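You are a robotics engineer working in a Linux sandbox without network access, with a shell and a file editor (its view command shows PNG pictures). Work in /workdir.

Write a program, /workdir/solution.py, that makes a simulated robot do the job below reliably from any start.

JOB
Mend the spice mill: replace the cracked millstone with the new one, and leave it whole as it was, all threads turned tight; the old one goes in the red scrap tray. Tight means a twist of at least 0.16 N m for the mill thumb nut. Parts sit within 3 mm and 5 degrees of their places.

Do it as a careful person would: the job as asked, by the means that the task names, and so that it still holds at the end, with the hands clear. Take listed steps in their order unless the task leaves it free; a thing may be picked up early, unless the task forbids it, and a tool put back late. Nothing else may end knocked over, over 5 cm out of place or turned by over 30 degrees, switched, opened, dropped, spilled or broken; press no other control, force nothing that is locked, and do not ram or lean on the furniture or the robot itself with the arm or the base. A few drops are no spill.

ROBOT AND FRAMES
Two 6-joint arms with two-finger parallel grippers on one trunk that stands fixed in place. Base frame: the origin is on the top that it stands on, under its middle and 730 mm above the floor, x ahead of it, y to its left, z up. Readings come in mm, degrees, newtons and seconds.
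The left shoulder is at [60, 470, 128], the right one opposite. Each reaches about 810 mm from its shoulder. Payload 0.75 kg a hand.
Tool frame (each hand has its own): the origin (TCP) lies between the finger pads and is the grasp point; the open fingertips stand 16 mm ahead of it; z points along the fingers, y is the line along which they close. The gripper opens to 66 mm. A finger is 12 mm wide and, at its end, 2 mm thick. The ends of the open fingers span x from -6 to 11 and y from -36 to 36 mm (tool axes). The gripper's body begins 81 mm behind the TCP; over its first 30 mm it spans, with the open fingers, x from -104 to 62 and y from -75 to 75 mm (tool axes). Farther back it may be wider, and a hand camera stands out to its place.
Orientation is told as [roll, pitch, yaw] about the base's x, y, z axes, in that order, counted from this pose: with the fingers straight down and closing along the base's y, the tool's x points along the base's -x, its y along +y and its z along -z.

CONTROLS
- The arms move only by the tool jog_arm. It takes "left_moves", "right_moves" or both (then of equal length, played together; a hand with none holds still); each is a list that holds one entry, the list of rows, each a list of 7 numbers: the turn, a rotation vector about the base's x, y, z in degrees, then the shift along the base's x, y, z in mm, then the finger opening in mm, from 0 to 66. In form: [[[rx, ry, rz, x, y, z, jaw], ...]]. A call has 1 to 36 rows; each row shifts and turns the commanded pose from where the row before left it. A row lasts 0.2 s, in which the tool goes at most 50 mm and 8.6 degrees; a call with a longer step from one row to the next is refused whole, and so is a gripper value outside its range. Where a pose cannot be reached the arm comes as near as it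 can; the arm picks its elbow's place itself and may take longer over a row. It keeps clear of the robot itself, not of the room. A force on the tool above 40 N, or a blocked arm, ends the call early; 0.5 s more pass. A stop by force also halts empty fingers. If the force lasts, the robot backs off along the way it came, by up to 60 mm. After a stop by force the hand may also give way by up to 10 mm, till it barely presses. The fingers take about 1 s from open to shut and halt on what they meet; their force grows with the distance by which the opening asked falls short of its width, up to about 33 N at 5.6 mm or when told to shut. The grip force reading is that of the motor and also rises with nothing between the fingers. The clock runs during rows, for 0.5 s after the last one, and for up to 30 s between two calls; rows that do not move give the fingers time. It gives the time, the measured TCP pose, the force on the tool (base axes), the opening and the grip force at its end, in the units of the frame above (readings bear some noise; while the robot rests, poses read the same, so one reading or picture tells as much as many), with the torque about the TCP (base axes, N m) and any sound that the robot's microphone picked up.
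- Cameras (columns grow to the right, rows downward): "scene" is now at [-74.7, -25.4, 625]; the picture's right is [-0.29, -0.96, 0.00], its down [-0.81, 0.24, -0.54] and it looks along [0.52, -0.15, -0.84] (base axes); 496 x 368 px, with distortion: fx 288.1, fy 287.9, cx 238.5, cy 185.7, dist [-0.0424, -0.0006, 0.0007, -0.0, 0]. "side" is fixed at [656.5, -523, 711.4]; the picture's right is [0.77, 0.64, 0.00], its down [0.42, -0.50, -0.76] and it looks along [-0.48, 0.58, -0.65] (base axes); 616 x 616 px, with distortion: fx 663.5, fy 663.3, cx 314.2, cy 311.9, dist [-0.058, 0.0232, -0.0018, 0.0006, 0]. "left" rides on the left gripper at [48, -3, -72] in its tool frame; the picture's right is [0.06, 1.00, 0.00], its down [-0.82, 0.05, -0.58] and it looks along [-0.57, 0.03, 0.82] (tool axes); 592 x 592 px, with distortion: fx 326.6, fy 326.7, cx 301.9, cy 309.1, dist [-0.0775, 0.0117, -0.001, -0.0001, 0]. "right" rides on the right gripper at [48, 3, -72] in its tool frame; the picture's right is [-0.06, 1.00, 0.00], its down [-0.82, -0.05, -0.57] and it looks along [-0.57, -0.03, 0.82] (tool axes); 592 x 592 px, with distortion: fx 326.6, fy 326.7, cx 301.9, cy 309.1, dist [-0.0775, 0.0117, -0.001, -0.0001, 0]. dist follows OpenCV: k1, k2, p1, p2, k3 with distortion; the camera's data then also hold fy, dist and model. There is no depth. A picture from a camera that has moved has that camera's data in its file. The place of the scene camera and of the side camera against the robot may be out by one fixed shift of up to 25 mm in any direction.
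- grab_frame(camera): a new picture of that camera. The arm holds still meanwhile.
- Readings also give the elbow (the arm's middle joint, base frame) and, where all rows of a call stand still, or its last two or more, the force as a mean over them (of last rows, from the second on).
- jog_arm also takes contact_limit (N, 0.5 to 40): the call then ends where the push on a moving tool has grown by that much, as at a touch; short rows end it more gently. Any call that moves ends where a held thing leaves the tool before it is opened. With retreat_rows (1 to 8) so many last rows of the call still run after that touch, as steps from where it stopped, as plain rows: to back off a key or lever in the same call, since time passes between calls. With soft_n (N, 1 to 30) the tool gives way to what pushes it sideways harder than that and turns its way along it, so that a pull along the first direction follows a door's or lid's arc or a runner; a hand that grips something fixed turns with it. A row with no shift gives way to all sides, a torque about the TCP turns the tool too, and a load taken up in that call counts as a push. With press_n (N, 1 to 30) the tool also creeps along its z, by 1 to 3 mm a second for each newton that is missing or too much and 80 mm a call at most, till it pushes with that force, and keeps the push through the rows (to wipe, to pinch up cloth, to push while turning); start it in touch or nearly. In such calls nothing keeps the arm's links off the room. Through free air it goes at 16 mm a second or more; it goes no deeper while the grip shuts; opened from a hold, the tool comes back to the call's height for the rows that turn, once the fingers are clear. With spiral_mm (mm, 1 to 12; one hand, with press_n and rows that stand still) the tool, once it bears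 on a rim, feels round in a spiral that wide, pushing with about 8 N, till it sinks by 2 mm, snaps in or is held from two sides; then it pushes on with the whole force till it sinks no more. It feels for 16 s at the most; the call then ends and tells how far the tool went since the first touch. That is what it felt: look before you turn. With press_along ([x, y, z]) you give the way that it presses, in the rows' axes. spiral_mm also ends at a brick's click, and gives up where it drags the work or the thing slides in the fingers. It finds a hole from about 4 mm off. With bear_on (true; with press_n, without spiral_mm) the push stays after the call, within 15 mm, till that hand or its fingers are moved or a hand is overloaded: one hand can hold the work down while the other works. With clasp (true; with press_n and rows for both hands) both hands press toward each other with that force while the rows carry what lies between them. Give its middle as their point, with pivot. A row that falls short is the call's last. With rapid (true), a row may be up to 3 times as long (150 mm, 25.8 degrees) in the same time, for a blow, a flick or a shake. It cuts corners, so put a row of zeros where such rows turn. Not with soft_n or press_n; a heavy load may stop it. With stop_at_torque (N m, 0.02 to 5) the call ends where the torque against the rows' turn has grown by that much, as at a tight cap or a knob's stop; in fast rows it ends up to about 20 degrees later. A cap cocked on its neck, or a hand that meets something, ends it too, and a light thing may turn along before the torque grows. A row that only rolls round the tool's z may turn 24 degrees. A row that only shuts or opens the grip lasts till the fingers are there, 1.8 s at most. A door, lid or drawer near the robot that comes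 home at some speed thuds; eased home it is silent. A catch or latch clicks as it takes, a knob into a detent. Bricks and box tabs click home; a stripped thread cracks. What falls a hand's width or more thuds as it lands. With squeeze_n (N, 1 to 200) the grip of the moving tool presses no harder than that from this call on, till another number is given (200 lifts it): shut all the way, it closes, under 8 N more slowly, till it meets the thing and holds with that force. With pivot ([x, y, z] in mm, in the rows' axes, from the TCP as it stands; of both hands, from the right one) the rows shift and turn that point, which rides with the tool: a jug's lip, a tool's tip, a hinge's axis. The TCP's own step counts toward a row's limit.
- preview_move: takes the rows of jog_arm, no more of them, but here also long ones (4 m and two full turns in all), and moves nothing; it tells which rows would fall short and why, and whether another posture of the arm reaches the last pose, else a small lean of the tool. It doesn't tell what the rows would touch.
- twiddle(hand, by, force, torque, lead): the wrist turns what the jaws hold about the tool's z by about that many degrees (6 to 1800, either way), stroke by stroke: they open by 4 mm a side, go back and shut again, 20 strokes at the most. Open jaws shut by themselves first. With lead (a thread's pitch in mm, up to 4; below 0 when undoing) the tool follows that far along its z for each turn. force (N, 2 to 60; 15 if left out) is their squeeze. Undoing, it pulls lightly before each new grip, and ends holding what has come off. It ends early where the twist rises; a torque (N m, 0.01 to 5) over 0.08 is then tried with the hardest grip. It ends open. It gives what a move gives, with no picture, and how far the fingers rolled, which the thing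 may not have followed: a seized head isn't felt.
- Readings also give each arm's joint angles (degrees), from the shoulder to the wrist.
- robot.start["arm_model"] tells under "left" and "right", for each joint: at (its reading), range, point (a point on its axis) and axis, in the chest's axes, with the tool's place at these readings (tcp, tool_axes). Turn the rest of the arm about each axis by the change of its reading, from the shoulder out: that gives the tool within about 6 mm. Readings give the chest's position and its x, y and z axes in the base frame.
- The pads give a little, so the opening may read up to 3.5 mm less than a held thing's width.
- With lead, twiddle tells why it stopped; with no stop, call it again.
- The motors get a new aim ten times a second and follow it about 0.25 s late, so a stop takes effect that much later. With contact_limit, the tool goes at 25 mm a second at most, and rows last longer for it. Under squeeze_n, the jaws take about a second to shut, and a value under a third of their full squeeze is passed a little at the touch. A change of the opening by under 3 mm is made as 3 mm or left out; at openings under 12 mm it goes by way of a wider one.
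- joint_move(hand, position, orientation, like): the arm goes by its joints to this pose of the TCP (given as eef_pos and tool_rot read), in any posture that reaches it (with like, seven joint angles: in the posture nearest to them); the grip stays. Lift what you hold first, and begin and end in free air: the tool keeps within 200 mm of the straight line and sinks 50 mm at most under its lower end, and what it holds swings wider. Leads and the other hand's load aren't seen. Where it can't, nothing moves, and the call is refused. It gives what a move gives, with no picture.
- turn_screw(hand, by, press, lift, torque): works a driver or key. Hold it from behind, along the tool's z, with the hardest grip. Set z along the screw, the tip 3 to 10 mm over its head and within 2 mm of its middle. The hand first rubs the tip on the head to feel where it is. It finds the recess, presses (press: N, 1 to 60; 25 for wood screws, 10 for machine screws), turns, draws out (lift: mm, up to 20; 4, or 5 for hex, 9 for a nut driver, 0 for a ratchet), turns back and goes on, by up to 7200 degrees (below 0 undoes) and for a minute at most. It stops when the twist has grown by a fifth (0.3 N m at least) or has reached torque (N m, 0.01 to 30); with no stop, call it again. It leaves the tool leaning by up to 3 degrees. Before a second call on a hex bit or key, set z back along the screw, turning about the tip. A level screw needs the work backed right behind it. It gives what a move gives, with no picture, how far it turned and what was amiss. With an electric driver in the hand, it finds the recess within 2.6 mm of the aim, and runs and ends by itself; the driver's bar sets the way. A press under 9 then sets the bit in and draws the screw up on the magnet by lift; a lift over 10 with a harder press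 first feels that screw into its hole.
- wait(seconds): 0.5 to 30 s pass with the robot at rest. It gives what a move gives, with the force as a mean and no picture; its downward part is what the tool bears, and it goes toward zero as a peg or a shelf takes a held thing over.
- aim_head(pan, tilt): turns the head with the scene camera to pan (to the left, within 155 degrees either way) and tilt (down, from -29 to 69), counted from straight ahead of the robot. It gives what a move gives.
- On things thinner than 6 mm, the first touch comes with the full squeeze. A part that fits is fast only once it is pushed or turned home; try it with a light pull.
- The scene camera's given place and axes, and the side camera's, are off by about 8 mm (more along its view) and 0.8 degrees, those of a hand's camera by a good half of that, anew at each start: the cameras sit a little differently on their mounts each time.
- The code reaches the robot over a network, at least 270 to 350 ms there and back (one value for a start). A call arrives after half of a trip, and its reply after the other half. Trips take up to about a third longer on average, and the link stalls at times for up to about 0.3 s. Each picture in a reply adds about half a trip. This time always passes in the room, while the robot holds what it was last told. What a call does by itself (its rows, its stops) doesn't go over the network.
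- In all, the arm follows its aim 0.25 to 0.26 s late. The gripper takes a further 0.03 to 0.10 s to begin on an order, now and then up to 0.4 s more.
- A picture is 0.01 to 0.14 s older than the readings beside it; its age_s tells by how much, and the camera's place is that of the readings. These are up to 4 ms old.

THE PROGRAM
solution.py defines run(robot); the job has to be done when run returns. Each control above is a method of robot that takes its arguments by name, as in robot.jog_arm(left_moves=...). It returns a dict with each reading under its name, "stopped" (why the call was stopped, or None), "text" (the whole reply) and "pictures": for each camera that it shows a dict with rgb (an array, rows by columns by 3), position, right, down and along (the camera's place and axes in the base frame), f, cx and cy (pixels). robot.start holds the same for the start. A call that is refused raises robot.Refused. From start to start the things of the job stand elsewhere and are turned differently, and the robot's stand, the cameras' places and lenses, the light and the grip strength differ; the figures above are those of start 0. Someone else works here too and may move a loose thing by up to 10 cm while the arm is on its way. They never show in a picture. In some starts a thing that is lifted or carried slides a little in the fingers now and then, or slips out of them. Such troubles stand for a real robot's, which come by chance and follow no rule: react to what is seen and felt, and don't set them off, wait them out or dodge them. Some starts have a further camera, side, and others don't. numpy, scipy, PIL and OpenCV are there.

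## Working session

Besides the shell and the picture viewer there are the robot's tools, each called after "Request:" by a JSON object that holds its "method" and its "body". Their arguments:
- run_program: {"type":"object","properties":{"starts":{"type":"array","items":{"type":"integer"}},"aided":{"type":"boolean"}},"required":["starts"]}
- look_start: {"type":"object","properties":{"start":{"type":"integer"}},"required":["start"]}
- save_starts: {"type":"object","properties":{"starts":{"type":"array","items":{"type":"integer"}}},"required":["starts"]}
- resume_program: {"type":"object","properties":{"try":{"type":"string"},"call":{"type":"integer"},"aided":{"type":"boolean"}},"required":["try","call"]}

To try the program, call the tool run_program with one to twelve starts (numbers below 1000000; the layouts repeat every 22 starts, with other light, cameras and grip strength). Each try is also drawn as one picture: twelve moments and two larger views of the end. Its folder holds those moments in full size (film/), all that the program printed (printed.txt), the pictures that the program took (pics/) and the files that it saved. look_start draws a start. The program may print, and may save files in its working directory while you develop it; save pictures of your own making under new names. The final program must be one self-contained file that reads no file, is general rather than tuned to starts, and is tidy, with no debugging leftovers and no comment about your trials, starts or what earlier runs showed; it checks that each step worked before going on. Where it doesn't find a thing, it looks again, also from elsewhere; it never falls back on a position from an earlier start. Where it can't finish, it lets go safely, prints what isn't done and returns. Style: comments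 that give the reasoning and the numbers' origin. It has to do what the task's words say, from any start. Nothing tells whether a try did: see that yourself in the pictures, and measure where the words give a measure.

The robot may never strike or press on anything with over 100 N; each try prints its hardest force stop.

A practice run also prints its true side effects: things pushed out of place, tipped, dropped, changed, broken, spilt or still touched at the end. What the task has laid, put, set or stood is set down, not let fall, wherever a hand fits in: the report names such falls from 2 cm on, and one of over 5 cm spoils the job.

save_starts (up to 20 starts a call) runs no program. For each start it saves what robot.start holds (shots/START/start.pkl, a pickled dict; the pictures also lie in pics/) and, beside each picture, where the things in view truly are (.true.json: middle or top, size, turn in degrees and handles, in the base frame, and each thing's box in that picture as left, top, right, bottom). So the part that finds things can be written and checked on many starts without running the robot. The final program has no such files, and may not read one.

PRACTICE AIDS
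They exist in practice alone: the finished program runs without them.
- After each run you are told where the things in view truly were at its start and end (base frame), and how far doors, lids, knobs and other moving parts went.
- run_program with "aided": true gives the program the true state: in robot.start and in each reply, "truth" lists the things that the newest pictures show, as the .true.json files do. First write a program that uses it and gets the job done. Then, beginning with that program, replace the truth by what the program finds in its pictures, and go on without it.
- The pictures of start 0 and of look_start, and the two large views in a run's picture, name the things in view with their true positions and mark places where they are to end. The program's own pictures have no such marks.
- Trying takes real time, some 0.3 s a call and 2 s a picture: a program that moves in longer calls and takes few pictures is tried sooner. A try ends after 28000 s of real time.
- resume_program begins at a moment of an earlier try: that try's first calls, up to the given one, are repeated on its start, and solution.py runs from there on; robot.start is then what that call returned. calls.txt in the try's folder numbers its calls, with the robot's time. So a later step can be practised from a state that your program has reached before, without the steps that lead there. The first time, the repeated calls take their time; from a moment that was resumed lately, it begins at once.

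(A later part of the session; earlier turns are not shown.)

```bash
cd /workdir && cat src/f_scene.py; sed -n 1,260p src/g_job.py
```

```text
# --------------------------------------------------------------------------
# The table as a whole: colours laid out on a ground plan.
# --------------------------------------------------------------------------

CELL = 5.0
GROUND = np.stack(np.meshgrid(np.arange(-450, 850, CELL), np.arange(-850, 850, CELL), [0.0], indexing='ij'), -1)[:, :, 0]


def cell_of(place):
    """Index into a ground plan."""
    index = np.round((np.asarray(place)[..., :2] - GROUND[0, 0, :2]) / CELL).astype(int)
    return tuple(np.moveaxis(np.clip(index, 0, np.array(GROUND.shape[:2]) - 1), -1, 0))


def disc(radius):
    return cv2.getStructuringElement(cv2.MORPH_ELLIPSE, (2 * int(radius / CELL) + 1,) * 2)


def room_round(blocked):
    """For each cell, the distance to the nearest blocked one."""
    return CELL * cv2.distanceTransform((~blocked).astype(np.uint8), cv2.DIST_L2, 5)


class Plan:
    """What one picture shows of the table."""

    def __init__(self, view):
        self.view = view
        # Colours are logarithms of red and blue over green, counted from those of
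        # the green table top; so light and colour cast drop out.
        light = np.log(cv2.GaussianBlur(view.rgb.astype(np.float32), (0, 0), 1) + 6)
        tints = np.dstack([light[..., 0] - light[..., 1], light[..., 2] - light[..., 1], light[..., 1]])
        lit = tints[::3, ::3][light[::3, ::3, 1] > np.log(45)]
        green = -lit[:, 0] - 0.25 * np.maximum(lit[:, 1], -0.4)
        table = np.median(lit[green >= np.percentile(green, 80)], 0)
        table = np.median(lit[abs(lit - table)[:, :2].max(1) < 0.1], 0)
        red, blue, bright = np.moveaxis(tints - table, -1, 0)
        # Measured from the table's: stone and paper +0.17 in both; brass +0.4 and
        # under -0.3; the tray over +0.9 in red.  The table strays by 0.08 and 0.11.
        self.masks = {'table': (red > -0.15) & (red < 0.085) & (blue > -0.3) & (blue < 0.09) & (bright > -1.1),
                      'white': (red > 0.05) & (red < 0.3) & (blue > 0.07) & (blue < 0.4) & (bright > 0),
                      'brass': (red > 0.2) & (red < 0.7) & (blue < -0.2) & (bright > -0.9),
                      'red': (red > 0.6) & (blue > -0.5) & (bright > -1.6),
                      'blue': (red < -0.3) & (blue > 0.4)}
        self.bare = cv2.morphologyEx(self.layer('table', 0), cv2.MORPH_OPEN, disc(10)) > 0.5
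        cells = np.argwhere(cv2.morphologyEx(self.bare.astype(np.uint8), cv2.MORPH_OPEN, disc(25)))
        self.top = np.zeros(self.bare.shape, np.uint8)
        if len(cells):
            cv2.fillConvexPoly(self.top, cv2.convexHull(cells[:, ::-1].astype(np.int32)), 1)

    def layer(self, colour, z):
        """Which cells show this colour, for things at the height z."""
        points = GROUND + z * UP
        local = (points - self.view.at[:3, 3]) @ self.view.at[:3, :3]
        seen = cv2.remap(self.masks[colour].astype(np.float32), self.view.project(points).astype(np.float32),
                         None, cv2.INTER_NEAREST, borderValue=0)
        return seen * (local[..., 2] > 0.6 * length(local[..., :2]))

    def patches(self, colour, z, radius, keep=4):
        """Middles of patches of this colour and size on the table, the clearest first."""
        inner, outer = disc(radius), disc(1.7 * radius)
        layer = self.layer(colour, z)
        inside, whole = (cv2.filter2D(layer, -1, kernel.astype(np.float32)) for kernel in (inner, outer))
        clear = inside / inner.sum() - 2 * (whole - inside) / (outer.sum() - inner.sum())
        clear *= cv2.dilate(self.top, disc(30))
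        found = []
        while len(found) < keep and clear.max() > 0.15:
            found.append(GROUND[np.unravel_index(clear.argmax(), clear.shape)])
            clear[length(GROUND - found[-1]) < 1.5 * radius] = 0
        return found

    def find(self, shape, colour, z, radius, yaws, least=0.55):
        """The best fit of a shape among the patches of its colour, or None."""
        fits = [self.view.find(shape, upright(place), (25, 25, 15, 1.5, 1.5, 180), 40, yaws, tries=5)
                for place in self.patches(colour, z, radius)]
        return max((fit for fit in fits if fit.support > least), key=lambda fit: fit.score, default=None)

    def leaflet(self):
        """The cells taken up or hidden by the tall paper leaflet: white, and twice a stone's size."""
        white = cv2.morphologyEx(self.layer('white', 0), cv2.MORPH_CLOSE, disc(20))
        labels = cv2.connectedComponents(cv2.morphologyEx(white, cv2.MORPH_OPEN, disc(15)).astype(np.uint8))[1]
        on_table = np.bincount(labels[self.top > 0], minlength=labels.max() + 1) * CELL ** 2
        return (on_table[labels] > 11000) & (labels > 0)


# --------------------------------------------------------------------------
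# The bench: what is where, and how a hand sees, takes and puts a part.
# --------------------------------------------------------------------------

PAD = np.array([2.0, 0.0, 11.0])   # where the pads bear, in the tool frame: they toe in at their tips
CLEAR = SPINDLE_TOP + 16           # a height that passes over the spindle and the crank's knob
LOW = 90.0                         # a height that passes over the parts on the table
ROLL = 162.0                       # the last joint stops at 170 degrees either way
BERTH = 160.0                      # at this distance from the robot's post the gripper's body clears it
HEAD = (0, 68)                     # pan and tilt at which the scene camera takes in most of the table


class Bench:

    def __init__(self, robot):
        self.robot = robot
        self.hands = [Hand(robot, side) for side in ('left', 'right')]
        self.hand = None          # the hand that is at work
        self.old_stone = Part('cracked millstone', STONE, 42, 52, 29, 26, 200, (163,), 60)
        self.new_stone = Part('new millstone', STONE, 42, 52, 29, 26, 200, (163,), 60)
        self.sleeve = Part('drive sleeve', SLEEVE, 12.4, 85, 44, 20, 200, (154, 93), 60, [(91, 0)])
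        self.hood = Part('mill hood', HOOD, 49.8, 33.8, 62, 46, 200, (52,), None, [(90, 0), (137, 0), (180, 0)])
        self.hopper = Part('mill hopper', HOPPER, 28.7, 92, 26, 57.4, 15, (102,), None, [(54, 0), (90, 0), (180, 0)])
        self.crank = Part('mill crank', CRANK, 45, 140.3, 8.5, 26, 200, (151,), 360, [(90, 90), (90, -90)])
        self.nut = Part('mill thumb nut', NUT, 14.9, 152.8, 9.5, 30, 200, (163,), None, [(90, 0), (180, 0)])
        self.fitted = [self.old_stone, self.sleeve, self.hood, self.hopper, self.crank, self.nut]
        self.parts = self.fitted + [self.new_stone]
        self.mill = None          # the mill as the scene camera first saw it
        self.tray = None
        self.shift = np.zeros(3)  # from the scene camera's places to those noted for the tray and the parts
        self.crank_yaw = None     # the way the crank pointed at first, in the mill's frame
        self.leaflet = None       # for each cell of a ground plan, the distance to the leaflet
        self.inland = None        # and that to the table's edge
        self.bare = None          # the cells that were bare table at first

    # ---- Seeing from the head ----

    def survey(self):
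        """The table as the head sees it, with the arms out of the picture unless they hold a part."""
        for hand in self.hands:
            if not hand.load:
                self.rest(hand)
        return Plan(View(self.robot.grab_frame(camera='scene')['pictures']['scene']))

    def find_things(self):
        """Find the mill, the tray and the new stone, turning the head if need be."""
        mill = tray = stone = None
        for pan, tilt in (HEAD, (0, 55), (30, 62), (-30, 62), (60, 68), (-60, 68)):
            self.robot.aim_head(pan=pan, tilt=tilt)
            plan = self.survey()
            if (pan, tilt) == HEAD:
                self.leaflet, self.inland, self.bare = room_round(plan.leaflet()), room_round(plan.top == 0), plan.bare
            mill = mill or plan.find(self.mill_shape([self.crank]), 'brass', 70, 52, range(0, 90, 15))
            tray = tray or plan.find(TRAY, 'red', 15, 78, range(0, 180, 15))
            stone = stone or plan.find(STONE, 'white', 25, 42, (0, 20, 40))
            if mill and tray and stone:
                break
        else:
            raise Trouble('the mill, the tray or the new stone is not in view')
        if (pan, tilt) != HEAD:
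            self.robot.aim_head(pan=HEAD[0], tilt=HEAD[1])
        dbg('scene', mill.at[:3, 3], mill.support, tray.at[:3, 3], tray.support, stone.at[:3, 3], stone.support)
        self.mill, self.tray, self.new_stone.at = mill.at, flat(tray.at), flat(stone.at)

    def free_spot(self, part, hands):
        """One of these hands, and for it a place with bare table for the part and the fingers
        round it, in easy reach and near the mill.  The place is as the scene camera has it."""
        plan, mill = self.survey(), self.hand.mill[:3, 3] - self.shift
        room, need = room_round(~plan.bare), max(part.radius + 22, 58)
        # The gripper's body needs 130 mm from tall things: the leaflet and the mill.
        spots = GROUND[(room > need - 15) & (length(GROUND + self.shift) > BERTH) & (length(GROUND - mill) < 600)]
        cells, best = cell_of(spots), (np.inf, None, None)
        for hand in hands if len(spots) else ():
            shoulder = hand.arm.shoulder * [1, 1, 0]
            reach, arm, way = length(spots - shoulder), *(np.linspace(end, spots, 12) for end in (shoulder, mill))
            tall = np.minimum(self.leaflet[cell_of(arm)].min(0), self.leaflet[cell_of(way[4:])].min(0))
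            lacks = [(30, need - room[cells]), (3, 110 - self.inland[cells]), (10, reach - 480), (10, 130 - tall),
                     (20, 145 - length(arm - mill).min(0)), (8, BERTH - 15 - length(way).min(0)),
                     (10, 230 - length(way - shoulder).min(0))]
            cost = (length(spots - mill) + abs(reach - 350) + 2 * self.effort(hand) + 80 * (hand is not self.hand)
                    + sum(weight * np.maximum(0, lack) for weight, lack in lacks))
            # The waist stops at 175 degrees, so places right behind the shoulder are out.
            cost[(reach < 200) | (reach > 560) | (spots[:, 0] < shoulder[0] - 0.8 * reach)] = np.inf
            if cost.min() < best[0]:
                best = cost.min(), hand, spots[cost.argmin()]
        if not best[1]:
            raise Trouble('there is no free place on the table')
        dbg(' spot', best[1].side, best[2], room[cell_of(best[2])], best[0])
        return best[1:]

    # ---- Seeing from the hand ----

    def mill_shape(self, without=()):
        return Shape([BASE] + [(part.shape, part.on_mill) for part in self.fitted if part not in without], 163)

    def see_fingers(self, view):
        """The fingers in the hand's picture tell how its camera sits.  Their cut-outs
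        also fit fairly well, so the search goes on until nearly every edge point fits."""
        hand, fingers = self.hand, Fingers(self.hand.width)
        view.blinds = []
        shifts = itertools.product((0, -4, 4, -8, 8), (0, -4, 4, -8, 8), (0, -7, 7, -14, 14))
        for shift in sorted(shifts, key=lambda shift: length(np.divide(shift, (1, 1, 2)))):
            fit = view.refine(fingers, pose(view.at[:3, :3] @ shift) @ hand.at, hand.at,
                              (6, 6, 6, 0.7, 0.7, 0.7), reaches=(14, 7, 3, 2))
            if fit.support > 0.92:
                dbg(' fingers', gap_between(hand.at, fit.at), fit.support)
                hand.learn(view, fingers, fit, hand.tool_for, (0.3, 0.3, 0.4, 0.15, 0.15, 0.15))
                break
        view.blinds = [(fingers, hand.at)]
        return fit.support > 0.92

    def see_mill(self, view, doubt=3.0, without=()):
        """Fit the mill, expected within about 'doubt' mm, and learn from it."""
        hand, shape = self.hand, self.mill_shape(without)
        doubts = (doubt,) * 2 + (min(doubt, 15),) + (min(1 + doubt / 5, 4),) * 2 + (1 + doubt / 2,)
        fit = max((view.find(shape, raised(hand.mill, lift), doubts, 2.5 * doubt, (0, -20, 20) if doubt > 20 else (0,))
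                   for lift in ((0, -15, 15) if doubt > 10 else (0,))), key=lambda fit: fit.score)
        dbg(' mill', gap_between(hand.mill, fit.at, 150 * UP), fit.support, fit.count, tru('spice mill base'))
        # A true fit has 0.55 to 0.9 of its points on edges, a chance one under 0.35.
        if fit.support < (0.55 if doubt > 10 else 0.45) or fit.count < 40:
            return False
        moved = length(gap_between(hand.mill, fit.at)[[0, 1, 5]])
        if hand.trained and moved > 3:
            hand.loosen(moved)
        hand.learn(view, shape, fit, hand.mill_for, (0.3, 0.3, 0.5, 0.2, 0.2, 0.3))
        return True

    def see_part(self, view, part, guess, within, yaws=(0,), blinds=(), slant=3, least=0.6):
        doubt = (max(within, 2),) * 2 + (1 + slant, slant, slant, 8 if len(yaws) == 1 else 180)
        fit = view.find(part.shape, guess, doubt, within, yaws, blinds, tries=4)
        fit = view.settle(part.shape, fit, guess, doubt, part.hold * UP, blinds)
        dbg(' part', part.name, fit.at[:3, 3], gap_between(guess, fit.at), fit.support, fit.count, tru(part.name))
        return fit if fit.support > least and fit.count > 30 else None

    def see_on_mill(self, view, part, yaws=(0,)):
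        """Measure how a part sits on the mill.  One picture gives depth to 1.5 mm only, and
        less for the white stone, so the part is fitted again at just the height of its seat.
        That fit counts unless the free one is elsewhere and clearly better."""
        mill, blinds = self.hand.mill, [(self.mill_shape([part]), self.hand.mill)]
        fit = self.see_part(view, part, mill @ part.on_mill, 3, yaws, blinds, least=0.5)
        if fit and part is not self.nut:
            near, droop = abs(fit.at[2, 3] - part.seat) < 3.5, 4 if part is self.crank else 0.3
            level = raised(flat(fit.at) if near else upright(mill[:3, 3], yaw_of(fit.at)), part.seat)
            pinned = view.refine(part.shape, fit.at if near else level, level, (3, 3, 0.2, droop, droop, 8), blinds)
            fit = pinned if near or pinned.score > fit.score - 0.05 else fit
        if fit:
            part.on_mill = inverse(mill) @ fit.at
        return fit

    def see_load(self):
        """Look, and measure how the held part sits in the fingers; it may have slid in them."""
        hand, part = self.hand, self.hand.load
        view, doubt, fits = hand.look(), (3, 3, 3, 6, 6, 6), []
        # The fingers centre what they hold.
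        guess = hand.at @ pose([0, -carry(hand.grip, hand.handle)[1], 0]) @ hand.grip
        for slide, (swing, spin) in itertools.product(np.arange(0, part.shape.height - part.hold + 4, 6),
                                                      ((0, 0), (10, 0), (-10, 0), (0, 12), (0, -12))):
            start = nudged(guess, np.r_[-slide * guess[:3, 2], swing * hand.at[:3, 1] + spin * guess[:3, 2]],
                           carry(hand.at, PAD))
            fit = view.refine(part.shape, start, start, doubt, reaches=(12, 6, 2.5))
            fits.append(view.settle(part.shape, fit, start, doubt, hand.handle))
            if fits[-1].support > 0.72:
                break
        fit = max(fits, key=lambda fit: fit.score)
        dbg(' load', part.name, gap_between(guess, fit.at), fit.support, fit.count, (inverse(hand.at) @ fit.at)[:3, 3], np.degrees((inverse(hand.at) @ fit.at)[:2, 2]), tru(part.name), len(fits))
        if fit.support < 0.55:
            raise Trouble(f'the {part.name} is not in the hand')
        hand.grip, hand.held_width = inverse(hand.at) @ fit.at, hand.width
        view.blinds.append((part.shape, fit.at))
        return view

    # ---- Getting about ----

    def rest(self, hand):
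        """Straight ahead of its shoulder and high up, an arm is out of the way and out of the picture."""
        goal = hand.arm.stance(hand.arm.shoulder * [1, 1, 0] + [330, 0, 320], np.zeros(3))
        if length(hand.at[:2, 3] - goal[:2, 3]) > 60:
            up = raised(hand.at, max(0, 320 - hand.at[2, 3]))
            if hand.arm.stretch(up) < 580:
                hand.go(up)
            hand.go(goal)

    def underside(self, at):
        """The height of the lowest point of the fingers and their load."""
        hand = self.hand
        tips = carry(at, [0, 0, 20])[2]
        return min(tips, hand.load.shape.foot(at @ hand.grip)[2] - 2) if hand.load else tips

    def crowding(self, at, opening, part=None, room=(3, 14)):
        """By how many mm in all the gripper at this pose lacks the room that is wanted
        round its fingers and round its body.  The part that it is after does not count."""
        fingers = Fingers(opening).hull()
        points, wanted = carry(at, np.vstack([fingers, GRIPPER])), np.repeat(room, [len(fingers), len(GRIPPER)])
        things = [(self.mill_shape([part]), self.hand.mill), (WALLS, self.tray), (POST, np.eye(4))]
        things += [(FOOT, pose(hand.arm.shoulder * [1, 1, 0])) for hand in self.hands]
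        things += [(other.shape, other.at) for other in self.parts if other not in (part, *self.fitted)]
        gaps = [shape.gaps(carry(inverse(place), points)) for shape, place in things]
        gaps += [self.leaflet[cell_of(points - self.shift)], np.r_[wanted[:len(fingers)], points[len(fingers):, 2]]]
        return sum(max(0, (wanted - gap).max()) for gap in gaps)

    def travel(self, goal):
        """Up, then across to above the goal, then down to it."""
        hand = self.hand
        start, end = hand.at[:3, 3], goal[:3, 3]
        if length((end - start)[:2]) > 30 or length(gap_between(hand.at, goal)[3:]) > 20:
            way = np.linspace(start, end, 20)
            berth = 150 + 100 * max(length(at[:2, 2]) for at in (hand.at, goal))   # a leaning hand needs more
            level = CLEAR if length((way - hand.mill[:3, 3])[:, :2]).min() < berth else LOW
            if self.underside(hand.at) < level - 8:
                hand.go(raised(hand.at, level - self.underside(hand.at)), pace=20)
            over = raised(goal, max(0, level - self.underside(goal)))
            # At the end of its reach the arm has to begin the way down a little early.
            while hand.arm.stretch(over) > max(580, hand.arm.stretch(goal)):
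                over = pose(-10 * heading(bearing(end - hand.arm.shoulder))) @ over
            hand.go(over)
        if abs(gap_between(hand.goal, goal)).max() > 0.1:
            hand.go(goal, pace=25)

    def approach(self, goal, point):
        """Come to rest in free air at this pose, slantwise from above, so that
        all joints have taken up their slack and none has to come back."""
        hand = self.hand
        self.travel(hand.aside(raised(goal, 48), 14))
        hand.go(hand.aside(raised(goal, 16), 4), pace=12)
        for height, share, gain in ((8, 1.5, 0.9), (3, 0.4, 0.6), (0, 0, 0.5)):
            hand.step(hand.aside(raised(goal, height), share), point, gain)
        dbg(' approach', gap_between(goal, hand.at, point))

    def look_at(self, place, height, roll=0.0):
        """A picture with this place about in the middle of the part below the fingers;
        from higher up or farther back if something is in the gripper's way."""
        arm, options = self.hand.arm, []
        for up, back in sorted(itertools.product((0, 30, 60, 100), (0, 35, 70)), key=sum):
            point = np.array([-15 - back, 0, height + up])
            goal = arm.stance(place, point, arm.lean_for([place + 15 * UP], point + [15, 0, 0]), roll)
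            options.append((self.crowding(goal, self.hand.jaw, room=(12, 7)), goal))
            if options[-1][0] < 1:
                break
        self.travel(min(options, key=lambda option: option[0])[1])
        return self.hand.look()

    def overlook(self, roll=0.0, height=135.0):
        return self.look_at(carry(self.hand.mill, 90 * UP), height, roll)

    def find_mill(self):
        """Look at the mill from above; if it has been moved, search wider and from other sides."""
        self.hand.jaw = OPEN
        for roll, height, doubt in ((0, 135, 4), (0, 165, 15), (0, 165, 45), (60, 165, 45), (-60, 165, 45)):
            view = self.overlook(roll, height)
            if self.see_mill(view, doubt):
                if doubt > 10:
                    view = self.overlook()
                    self.see_mill(view)
                return view
        raise Trouble('the mill is not in view')

    def train(self):
        """Look at the mill from four sides with three openings, to learn the hand's offsets."""
```

```bash
cd /workdir && sed -n 261,500p src/g_job.py
```

```text
        hand, fingers_seen = self.hand, False
        unknown = [self.crank] if self.crank_yaw is None else []
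        hand.expect_mill(self.mill)
        for roll, height, opening, doubt in ((0, 160, 30, 15), (65, 145, 50, 5), (-65, 145, 66, 5), (0, 130, 66, 3)):
            hand.jaw = opening
            view = self.overlook(roll, height)
            fingers_seen |= self.see_fingers(view)
            if not any(self.see_mill(view, wider, unknown) for wider in (doubt, 15, 45)):
                raise Trouble('the mill is not in view')
        if not fingers_seen:
            raise Trouble('the fingers cannot be made out')
        if length((hand.mill - self.mill)[:2, 3]) > 45:
            # The mill itself has been moved since the head saw it.
            shape = self.mill_shape([self.crank])
            fit = self.survey().view.find(shape, hand.mill, (25, 25, 15, 1.5, 1.5, 5), 40, tries=5)
            self.mill = fit.at if fit.support > 0.5 else hand.mill
        hand.trained, hand.scene_shift = True, hand.mill[:3, 3] - self.mill[:3, 3]
        dbg(' state', hand.state)

    def effort(self, hand, *places):
        """A hand's way to the farthest of the mill and these places; far more if the leaflet stands in it."""
        ways = [np.linspace(hand.arm.shoulder, place, 30) for place in (self.mill[:3, 3], *places)]
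        return max(length((way[-1] - way[0])[:2]) + 1000 * (self.leaflet[cell_of(way)].min() < 30) for way in ways)

    def nearest(self, *places):
        return min(self.hands, key=lambda hand: self.effort(hand, *places))

    def use(self, hand):
        """Work on with this hand; the other one goes to rest."""
        if self.hand and self.hand.load:
            return
        if hand is not self.hand:
            if self.hand:
                self.rest(self.hand)
            self.hand = hand
            dbg('USE', hand.side)
            if hand.trained:
                hand.loosen(4)
                self.find_mill()
        if not hand.trained:
            self.train()
        # The two hands' ideas of a place differ by some centimetres.
        change, self.shift = pose((hand.scene_shift - self.shift) * [1, 1, 0]), hand.scene_shift
        self.tray = change @ self.tray
        for part in self.parts:
            part.at = change @ part.at

    # ---- Taking ----

    def pad(self, part):
        """The nut is held on the roll axis, so that it can be turned."""
        return PAD - [1.2, 0, 0] if part is self.nut else PAD

    def grasp(self, part, at, lean, roll=0.0):
        """The tool's pose for holding a part that has this pose."""
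        # Fingers that lean far dip one corner of their tips, so they go a little higher.
        arm, place = self.hand.arm, carry(at, (part.hold + max(0, lean - 25) / 8) * UP)
        if part is self.crank:
            # Along the crank, or up to 30 degrees off if the last joint would be near its stop, here or at the mill.
            rolls = np.array([wrap(bearing(spot[:3, 3] - arm.shoulder) - yaw_of(spot))
                              for spot in (at, self.hand.mill @ upright(UP, self.crank_yaw))])
            roll = rolls[0] + min(range(-30, 31, 5), key=lambda skew: max(150, *abs(rolls + skew)) + 0.1 * abs(skew))
        slant = np.cross(UP, at[:3, 2])
        return nudged(arm.stance(place, self.pad(part), lean, roll), np.r_[0, 0, 0, np.degrees(slant)], place)

    def lean(self, part, *places):
        """The lean at which the hand can take a part over the spindle and to these places."""
        over = carry(self.hand.mill, (SPINDLE_TOP + part.hold + 55) * UP)
        places = [over] + [place * [1, 1, 0] + (part.hold + 80) * UP for place in places]
        return 0 if part in (self.nut, self.crank) else self.hand.arm.lean_for(places, PAD)

    def hover(self, part):
        """How far above the grasp the fingertips are well over the part's top."""
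        return part.shape.height - part.hold + 13

    def close(self, part, at, squeeze=None, handle=None, width=None):
        hand = self.hand
        hand.set_jaw(0, squeeze_n=squeeze or part.squeeze)
        dbg(' close', part.name, gap_between(hand.goal, hand.at), hand.width, hand.reply[hand.side + '_grip_force'])
        if not -4.5 < hand.width - (width or part.width) < 2:
            raise Trouble(f'the fingers did not close on the {part.name}')
        hand.load, hand.grip, hand.held_width = part, inverse(hand.at) @ at, hand.width
        hand.handle = part.hold * UP if handle is None else handle

    def open(self):
        hand = self.hand
        hand.load = None
        hand.set_jaw(hand.held_width + 19)

    def lose(self, part, at):
        """Note that a part is no longer where it was thought to be."""
        if part in self.fitted:
            self.fitted.remove(part)
        part.lost, part.at, part.hand = True, flat(at), None

    def check_on_mill(self, part):
        """Look from where the hand is, and measure the mill and this part on it."""
        view = self.hand.look()
        if not self.see_mill(view):
            self.find_mill()
            raise Trouble('the mill has moved')
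        if not self.see_on_mill(view, part):
            self.lose(part, self.hand.mill @ part.on_mill)
            raise Trouble(f'the {part.name} is not in its place')

    def grasp_on_mill(self, part, lean=0, roll=0.0):
        hand = self.hand
        hand.jaw = min(OPEN, part.width + 20)

        def goal():
            return self.grasp(part, hand.mill @ upright(part.on_mill[:3, 3], yaw_of(part.on_mill)), lean, roll)

        self.approach(raised(goal(), self.hover(part)), PAD)
        self.check_on_mill(part)
        if length(gap_between(hand.goal, goal(), PAD)[[0, 1, 5]]) > 7:
            raise Trouble(f'the {part.name} has moved')
        hand.descend(goal(), PAD)
        self.close(part, hand.mill @ part.on_mill)

    def strangers(self, part, fits):
        """Leave out fits that are really something else: the mill's bed and the other stone
        look much like a stone, and the hood's neck or the hopper a little like the nut."""
        others = [other for other in self.parts if other not in (part, *self.fitted)]
        middles = [(fit, carry(fit.at, [part.shape.height / 2 * UP])) for fit in fits if fit]
        return [fit for fit, middle in middles
                if (length((middle[0] - self.hand.mill[:3, 3])[:2]) > 20 or 20 < tilt_of(fit.at) < 160)
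                and all(other.shape.gaps(carry(inverse(other.at), middle))[0] > -3 for other in others)]

    def find_on_table(self, part):
        """Look for a part where it was left, and as far round about as someone may have moved it."""
        hand, place = self.hand, part.at[:3, 3] * [1, 1, 0]
        hand.jaw = OPEN
        view = self.look_at(place + part.shape.height * UP, 120)
        for within in (25, 120):
            fit = self.see_part(view, part, upright(place + 3 * UP, yaw_of(part.at)), within,
                                range(0, part.period or 1, 15), [(self.mill_shape(), hand.mill)], 10)
            if self.strangers(part, [fit]):
                part.at = fit.at
                return
        self.lose(part, part.at)
        raise Trouble(f'the {part.name} is not where it was left')

    def pick_up(self, part, grasp, hover, handle=None, width=None):
        """Take a part from the table; grasp(pose) gives the tool's pose for it."""
        hand, goal = self.hand, grasp(part.at)
        dbg('PICK UP', part.name, hand.arm.posture(goal))
        way = part.at[:3, 2] if handle is None else -goal[:3, 2]
        hand.jaw = min(OPEN, (width or part.width) + 20)
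        part.tried.append(goal)
        self.approach(pose(hover * way) @ goal, PAD)
        fit = self.see_part(hand.look(), part, part.at, 6)
        if not fit or length(gap_between(goal, grasp(fit.at), PAD)[:2]) > 8:
            raise Trouble(f'the {part.name} has moved')
        part.at = fit.at
        hand.descend(grasp(part.at), PAD, way)
        self.close(part, part.at, None, handle, width)
        part.tried = []
        hand.rise(15, PAD)
        self.see_load()

    # ---- Putting ----

    def lower(self, at, tight, last, guided=-np.inf):
        """Lower the held part along the z of the pose 'at', slowly near the heights in
        'tight', down to the height 'last'.  Gives whether something held it up.  Below
        the height 'guided' the mill leads the part, and the hand goes along with that."""
        hand = self.hand
        mouth, line = hand.grip[:3, 3], at @ inverse(hand.grip)
        height, free = hand.goal[2, 3] - line[2, 3], [np.clip(hand.force, -4, 3)]
        while height > last:
            if height < guided:
                drift = gap_between(hand.goal, hand.at, mouth)[:3] * [1, 1, 0]
                sideways = (hand.force - np.median(free[:6], 0)) * [1, 1, 0]
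                # The arm gives about a millimetre to the newton; readings stray by 3 N.
                give = 0.4 * sideways * max(0, 1 - 3 / (length(sideways) + 1e-6))
                hand.goal, line = pose(drift) @ hand.goal, pose(drift + give) @ line
            height -= np.clip(min([height - z - 4 for z in tight if height > z - 4.5], default=0), 1.5, 7)
            hand.step(raised(line, height), mouth)
            # A joint may just have stuck; then a little more push sets it going.
            for push in range(5):
                behind = gap_between(hand.goal, hand.at, mouth)[2]
                dbg(' again' if push else ' lower', height, gap_between(hand.goal, hand.at, mouth), fz(hand), hand.hang)
                if behind > 0.3 and hand.force[2] > np.median(free, 0)[2] + 8 or push == 4:
                    return True
                if behind < 2.5:
                    break
                hand.step(hand.goal, mouth)
            free.append(hand.force)
        return False

    def held_as(self, place, yaw=None, period=None, roll=0.0):
        """The held part's pose upright at a place, with the last joint at 'roll', or as
        nearly so as the wanted yaw, give or take whole periods, allows."""
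        hand = self.hand
        natural = (yaw_of(hand.at @ hand.grip) + bearing(place - hand.arm.shoulder)
                   - bearing(hand.at[:3, 1]) + 90 - roll)
        return upright(place, natural + (wrap(yaw - natural, period) if period else 0))

    def bring(self, at):
        """Bring the held part to this pose, in free air."""
        self.approach(at @ inverse(self.hand.grip), self.hand.grip[:3, 3])

    def ease_off(self, share=1.5):
        """Take back the push with which the held part was set down."""
        hand = self.hand
        hand.shove([[0, 0, share * max(0, hand.at[2, 3] - hand.goal[2, 3]), 0, 0, 0]])

    def let_go(self):
        hand, part = self.hand, self.hand.load
        part.at = hand.at @ hand.grip
        self.open()
        dbg(' opened', gap_between(part.at, hand.at @ hand.grip), tru(part.name))
        hand.rise(10, PAD)
        hand.go(raised(hand.at, self.hover(part) + 5), pace=10)

    def set_down(self, place, floor=0.0):
        """Stand the held part at a place, and see that it stands there."""
        hand, part = self.hand, self.hand.load
        dbg('SET DOWN', part.name, place)
        self.see_load()
        if not self.lower(self.held_as(place * [1, 1, 0]), (floor + 3, floor - 3), floor - 12):
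            raise Trouble(f'the {part.name} did not touch down')
        dbg(' touched', (hand.at @ hand.grip)[2, 3], tru(part.name))
        if (hand.at @ hand.grip)[2, 3] > floor + 9:
            raise Trouble(f'something is in the way of the {part.name}')
        self.ease_off()
        self.let_go()
        view = hand.look()
        fit = self.see_part(view, part, part.at, 6)
        if not fit:
            self.lose(part, part.at)
            raise Trouble(f'the {part.name} does not stand where it was put')
        part.at, part.hand = fit.at, hand
        return view
```

```bash
cd /workdir && cat src/h_astray.py
```

```text
# --------------------------------------------------------------------------
# Parts that have gone astray: finding them, and standing them up again.
# --------------------------------------------------------------------------

KNOB = np.array([66.0, 0.0, 24.5])   # the crank's knob, 20 mm thick, by which it is held when it has fallen over
LEANS = np.arange(-50, 51, 2.5)      # beyond these the gripper's body would be lower than the table


def leaning(place, towards, lean):
    """The tool with its pads at a place, its fingers pointing down and by 'lean' towards a bearing."""
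    rotation = turn(-lean * heading(towards + 90)) @ turn(towards * UP) @ FINGERS_DOWN
    return pose(place - rotation @ PAD, rotation)


def erecting(grip):
    """The lean at which a part that is held like this stands upright."""
    return np.degrees(np.arctan2(-grip[0, 2], -grip[2, 2]))


class Recovery(Bench):

    def on_spindle(self, part):
        """Whether a part that has gone missing near the mill has dropped onto the spindle."""
        hand = self.hand
        if length((part.at - hand.mill)[:2, 3]) > 110:
            return False
        view = self.overlook()
        self.see_mill(view)
        fits = [self.see_part(view, part, upright(carry(hand.mill, height * UP), yaw_of(part.at)), 5,
                              range(0, part.period or 1, 15), [(self.mill_shape(), hand.mill)], 6, 0.55)
                for height in (part.seat, *part.tight)]
        fit = max(filter(None, fits), key=lambda fit: fit.score, default=None)
        if not fit or length((fit.at - hand.mill)[:2, 3]) > 8 or tilt_of(fit.at) > 15:
            return False
        part.on_mill = inverse(hand.mill) @ fit.at
        self.fitted.append(part)
        self.see_on_mill(view, part)
        return True

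    def strays(self, part):
        """Places of things on what was bare table: those that are not known parts first, then the nearest."""
        new = cv2.erode(self.bare.astype(np.uint8), disc(5)) & ~self.survey().bare
        _, _, sizes, middles = cv2.connectedComponentsWithStats(new.astype(np.uint8))
        places = [(GROUND[int(row), int(column)] + self.shift) * [1, 1, 0]
                  for (column, row), size in zip(middles[1:], sizes[1:, 4]) if size > 8]
        known = [other.at[:3, 3] for other in self.parts if other not in (part, *self.fitted)]
        dbg(' strays', places)
        return sorted(places, key=lambda place: (any(length((place - other)[:2]) < 55 for other in known),
                                                 length(place - part.at[:3, 3])))

    def places_to_look(self, part):
        """Where it was last, what the head sees, and then the places that are hidden from the head."""
        last = part.at[:3, 3] * [1, 1, 0]
        yield last
        yield from self.strays(part)[:5]
        yield from (self.hand.mill[:3, 3] + 110 * heading(angle) for angle in range(0, 360, 90))
        yield self.tray[:3, 3]
        yield from (last + 170 * heading(angle) for angle in range(0, 360, 60))

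    def see_anyhow(self, view, part, place, within, heights):
        """The best fit over all the ways in which the part may lie, flat or propped on something."""
        shape, blinds, fits = part.shape, [(self.mill_shape(), self.hand.mill)], []
        for height, (tilt, spin) in itertools.product(heights, [(0, 0), *part.rests, (20, 0), (45, 0)]):
            bearings = range(0, 360 if 0 < tilt < 180 else part.period or 1, 15)
            guesses = [shape.laid(place + height * UP, tilt, towards, spin) for towards in bearings]
            # A propped part has more freedom to fit by chance, so it has to fit better.
            propped = tilt in (20, 45)
            doubt = (10, 10, 6) + (8 if propped else 3,) * 2 + (8,)
            for start in view.starts(shape, guesses, within, blinds, 3):
                fits.append((view.refine(shape, start, start, doubt, blinds, (10, 5, 2.5)), start, doubt, 0.04 * propped))
        fits = sorted(fits, key=lambda fit: fit[3] - fit[0].score)[:6]
        fits = [(view.settle(shape, fit, start, doubt, part.hold * UP, blinds), bias) for fit, start, doubt, bias in fits]
        dbg(' anyhow', part.name, [(*shape.foot(f.at).round().astype(int).tolist(), round(tilt_of(f.at)), round(f.support, 2), round(f.score, 2)) for f, _ in fits[:4]], tru(part.name))
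        fits = [fit for fit, bias in sorted(fits, key=lambda fit: fit[1] - fit[0].score)
                if fit.support > 0.62 and fit.count > 40 and shape.foot(fit.at)[2] > -12]
        return next(iter(self.strangers(part, fits)), None)

    def search(self, part):
        """Find a part, however it lies: first from afar, then from close by to be sure."""
        for place in self.places_to_look(part):
            if length((place - self.hand.arm.shoulder)[:2]) > 620:
                self.use(self.nearest(place))
            hand = self.hand
            if not 150 < length((place - hand.arm.shoulder)[:2]) < 750 or length(place) < 60:
                continue
            hand.jaw = OPEN
            heights = (2, 35, 70, 105) if length(place - hand.mill[:3, 3]) < 130 else (2,)
            fit = self.see_anyhow(self.look_at(place, 170), part, place, 110, heights)
            for roll in (0, 70, -70) if fit else ():
                foot = part.shape.foot(fit.at)
                part.at = fit.at   # so that the hand keeps clear of it
                view = self.look_at(foot, 3 * min(part.radius, 35) + 12, roll)
                close = self.see_anyhow(view, part, foot * [1, 1, 0], 15, (2, foot[2]) if foot[2] > 8 else (2,))
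                if close:
                    part.at = close.at
                    return
        raise Trouble(f'the {part.name} is not to be found')

    def handy(self, part, lean):
        """Whether a part on the table can be taken in the usual way."""
        goal = self.grasp(part, part.at, lean)
        crowding = self.crowding(goal, min(OPEN, part.width + 20), part)
        dbg(' handy', part.name, tilt_of(part.at), len(part.tried), self.hand.arm.reaches(goal), crowding)
        return tilt_of(part.at) < 20 and len(part.tried) < 2 and self.hand.arm.reaches(goal) and crowding < 9

    def easiest(self, options, opening, part):
        """Of some (cost, tool's pose, label), the label of the best that the arm can take up.
        A mm of room that is lacking counts like 2 degrees, and so does a pose that has failed before."""
        arm, best = self.hand.arm, (np.inf, None)
        for cost, goal, label in sorted(options, key=lambda option: option[0]):
            crowding = self.crowding(goal, opening, part) if cost < best[0] else np.inf
            cost += 2 * crowding + sum(max(0, 50 - length(gap_between(goal, tried)[3:])) for tried in part.tried)
            if cost < best[0] and crowding < 25 and arm.reaches(goal) and arm.reaches(raised(goal, 70)):
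                best = min(best, (cost + 0.04 * abs(arm.posture(goal)[[3, 5]]).sum(), label), key=lambda option: option[0])
        dbg(' easiest', best)
        if best[1] is None:
            raise Trouble(f'the hand cannot get at the {part.name}')
        return best[1]

    def pick_up_anyhow(self, part):
        """Take a part across a level diameter, leaning towards its top as far as is needed to right it."""
        handle, width = (KNOB, 20) if part is self.crank else (part.hold * UP, part.width)

        def grasp(at, side, lean):
            # An upright or upturned part can be taken from any side; a lying one only along its axis.
            towards = side + (bearing(at[:3, 2]) if lying else 0)
            goal = leaning(carry(at, handle), towards, lean)
            tips = carry(goal, Fingers(width).hull())[:, 2].min()
            return raised(goal, max(0, part.shape.foot(at)[2] + 1 - tips))

        lying, options = 20 < tilt_of(part.at) < 160, []
        for side, lean in itertools.product(range(0, 360, 180 if lying else 20), LEANS[::2]):
            goal = grasp(part.at, side, lean)
            # It is set down more easily with the camera's side low, by up to 50 degrees, than the mount's, by 38.
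            erect = erecting(inverse(goal) @ part.at)
            options.append((max(0, erect - 50, -38 - erect) + 0.15 * (abs(lean) + abs(erect)), goal, (side, lean)))
        side, lean = self.easiest(options, min(OPEN, width + 20), part)
        self.pick_up(part, lambda at: grasp(at, side, lean), part.radius + 15, handle, width)

    def set_down_anyhow(self, place):
        """Set the held part down upright, or else on its side as a step towards that."""
        hand, part, options = self.hand, self.hand.load, []
        if length((hand.at - hand.mill)[:2, 3]) < 80:
            hand.rise(CLEAR - self.underside(hand.at), PAD)
        for towards, lean in itertools.product(range(0, 360, 30), LEANS):
            at = leaning(place, towards, lean) @ hand.grip
            at = pose(place - part.shape.foot(at)) @ at
            cost = min(tilt / 2 + 2 * abs(tilt_of(at) - tilt) for tilt, _ in [(0, 0), *part.rests])
            options.append((cost, at @ inverse(hand.grip), at))
        at = self.easiest(options, hand.width + 19, part)
        self.bring(raised(at, 18))
        self.see_load()
        dbg('LAY', part.name, tilt_of(at), tilt_of(hand.at @ hand.grip), hand.joints)
        if not self.lower(at, (3, -3), -14):
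            raise Trouble(f'the {part.name} did not touch down')
        self.ease_off()
        self.let_go()

    def retrieve(self, part):
        """Find a lost part, and leave it upright and in a place where it is easily taken.  The
        hand turns it by up to 90 degrees at a time, so one that is upside down takes two goes."""
        if self.hand.load is not part and self.on_spindle(part):
            part.lost = False
        for _ in range(5):
            if not part.lost:
                return
            if self.hand.load is not part:
                self.search(part)
                if not part.awkward and self.handy(part, self.lean(part, part.at[:3, 3])):
                    part.lost = False
                    return
            place = self.free_spot(part, [self.hand])[1] + self.shift
            if self.hand.load is not part:
                self.pick_up_anyhow(part)
            self.set_down_anyhow(place)
            part.awkward, part.hand = False, self.hand
        raise Trouble(f'the {part.name} cannot be stood up')
```

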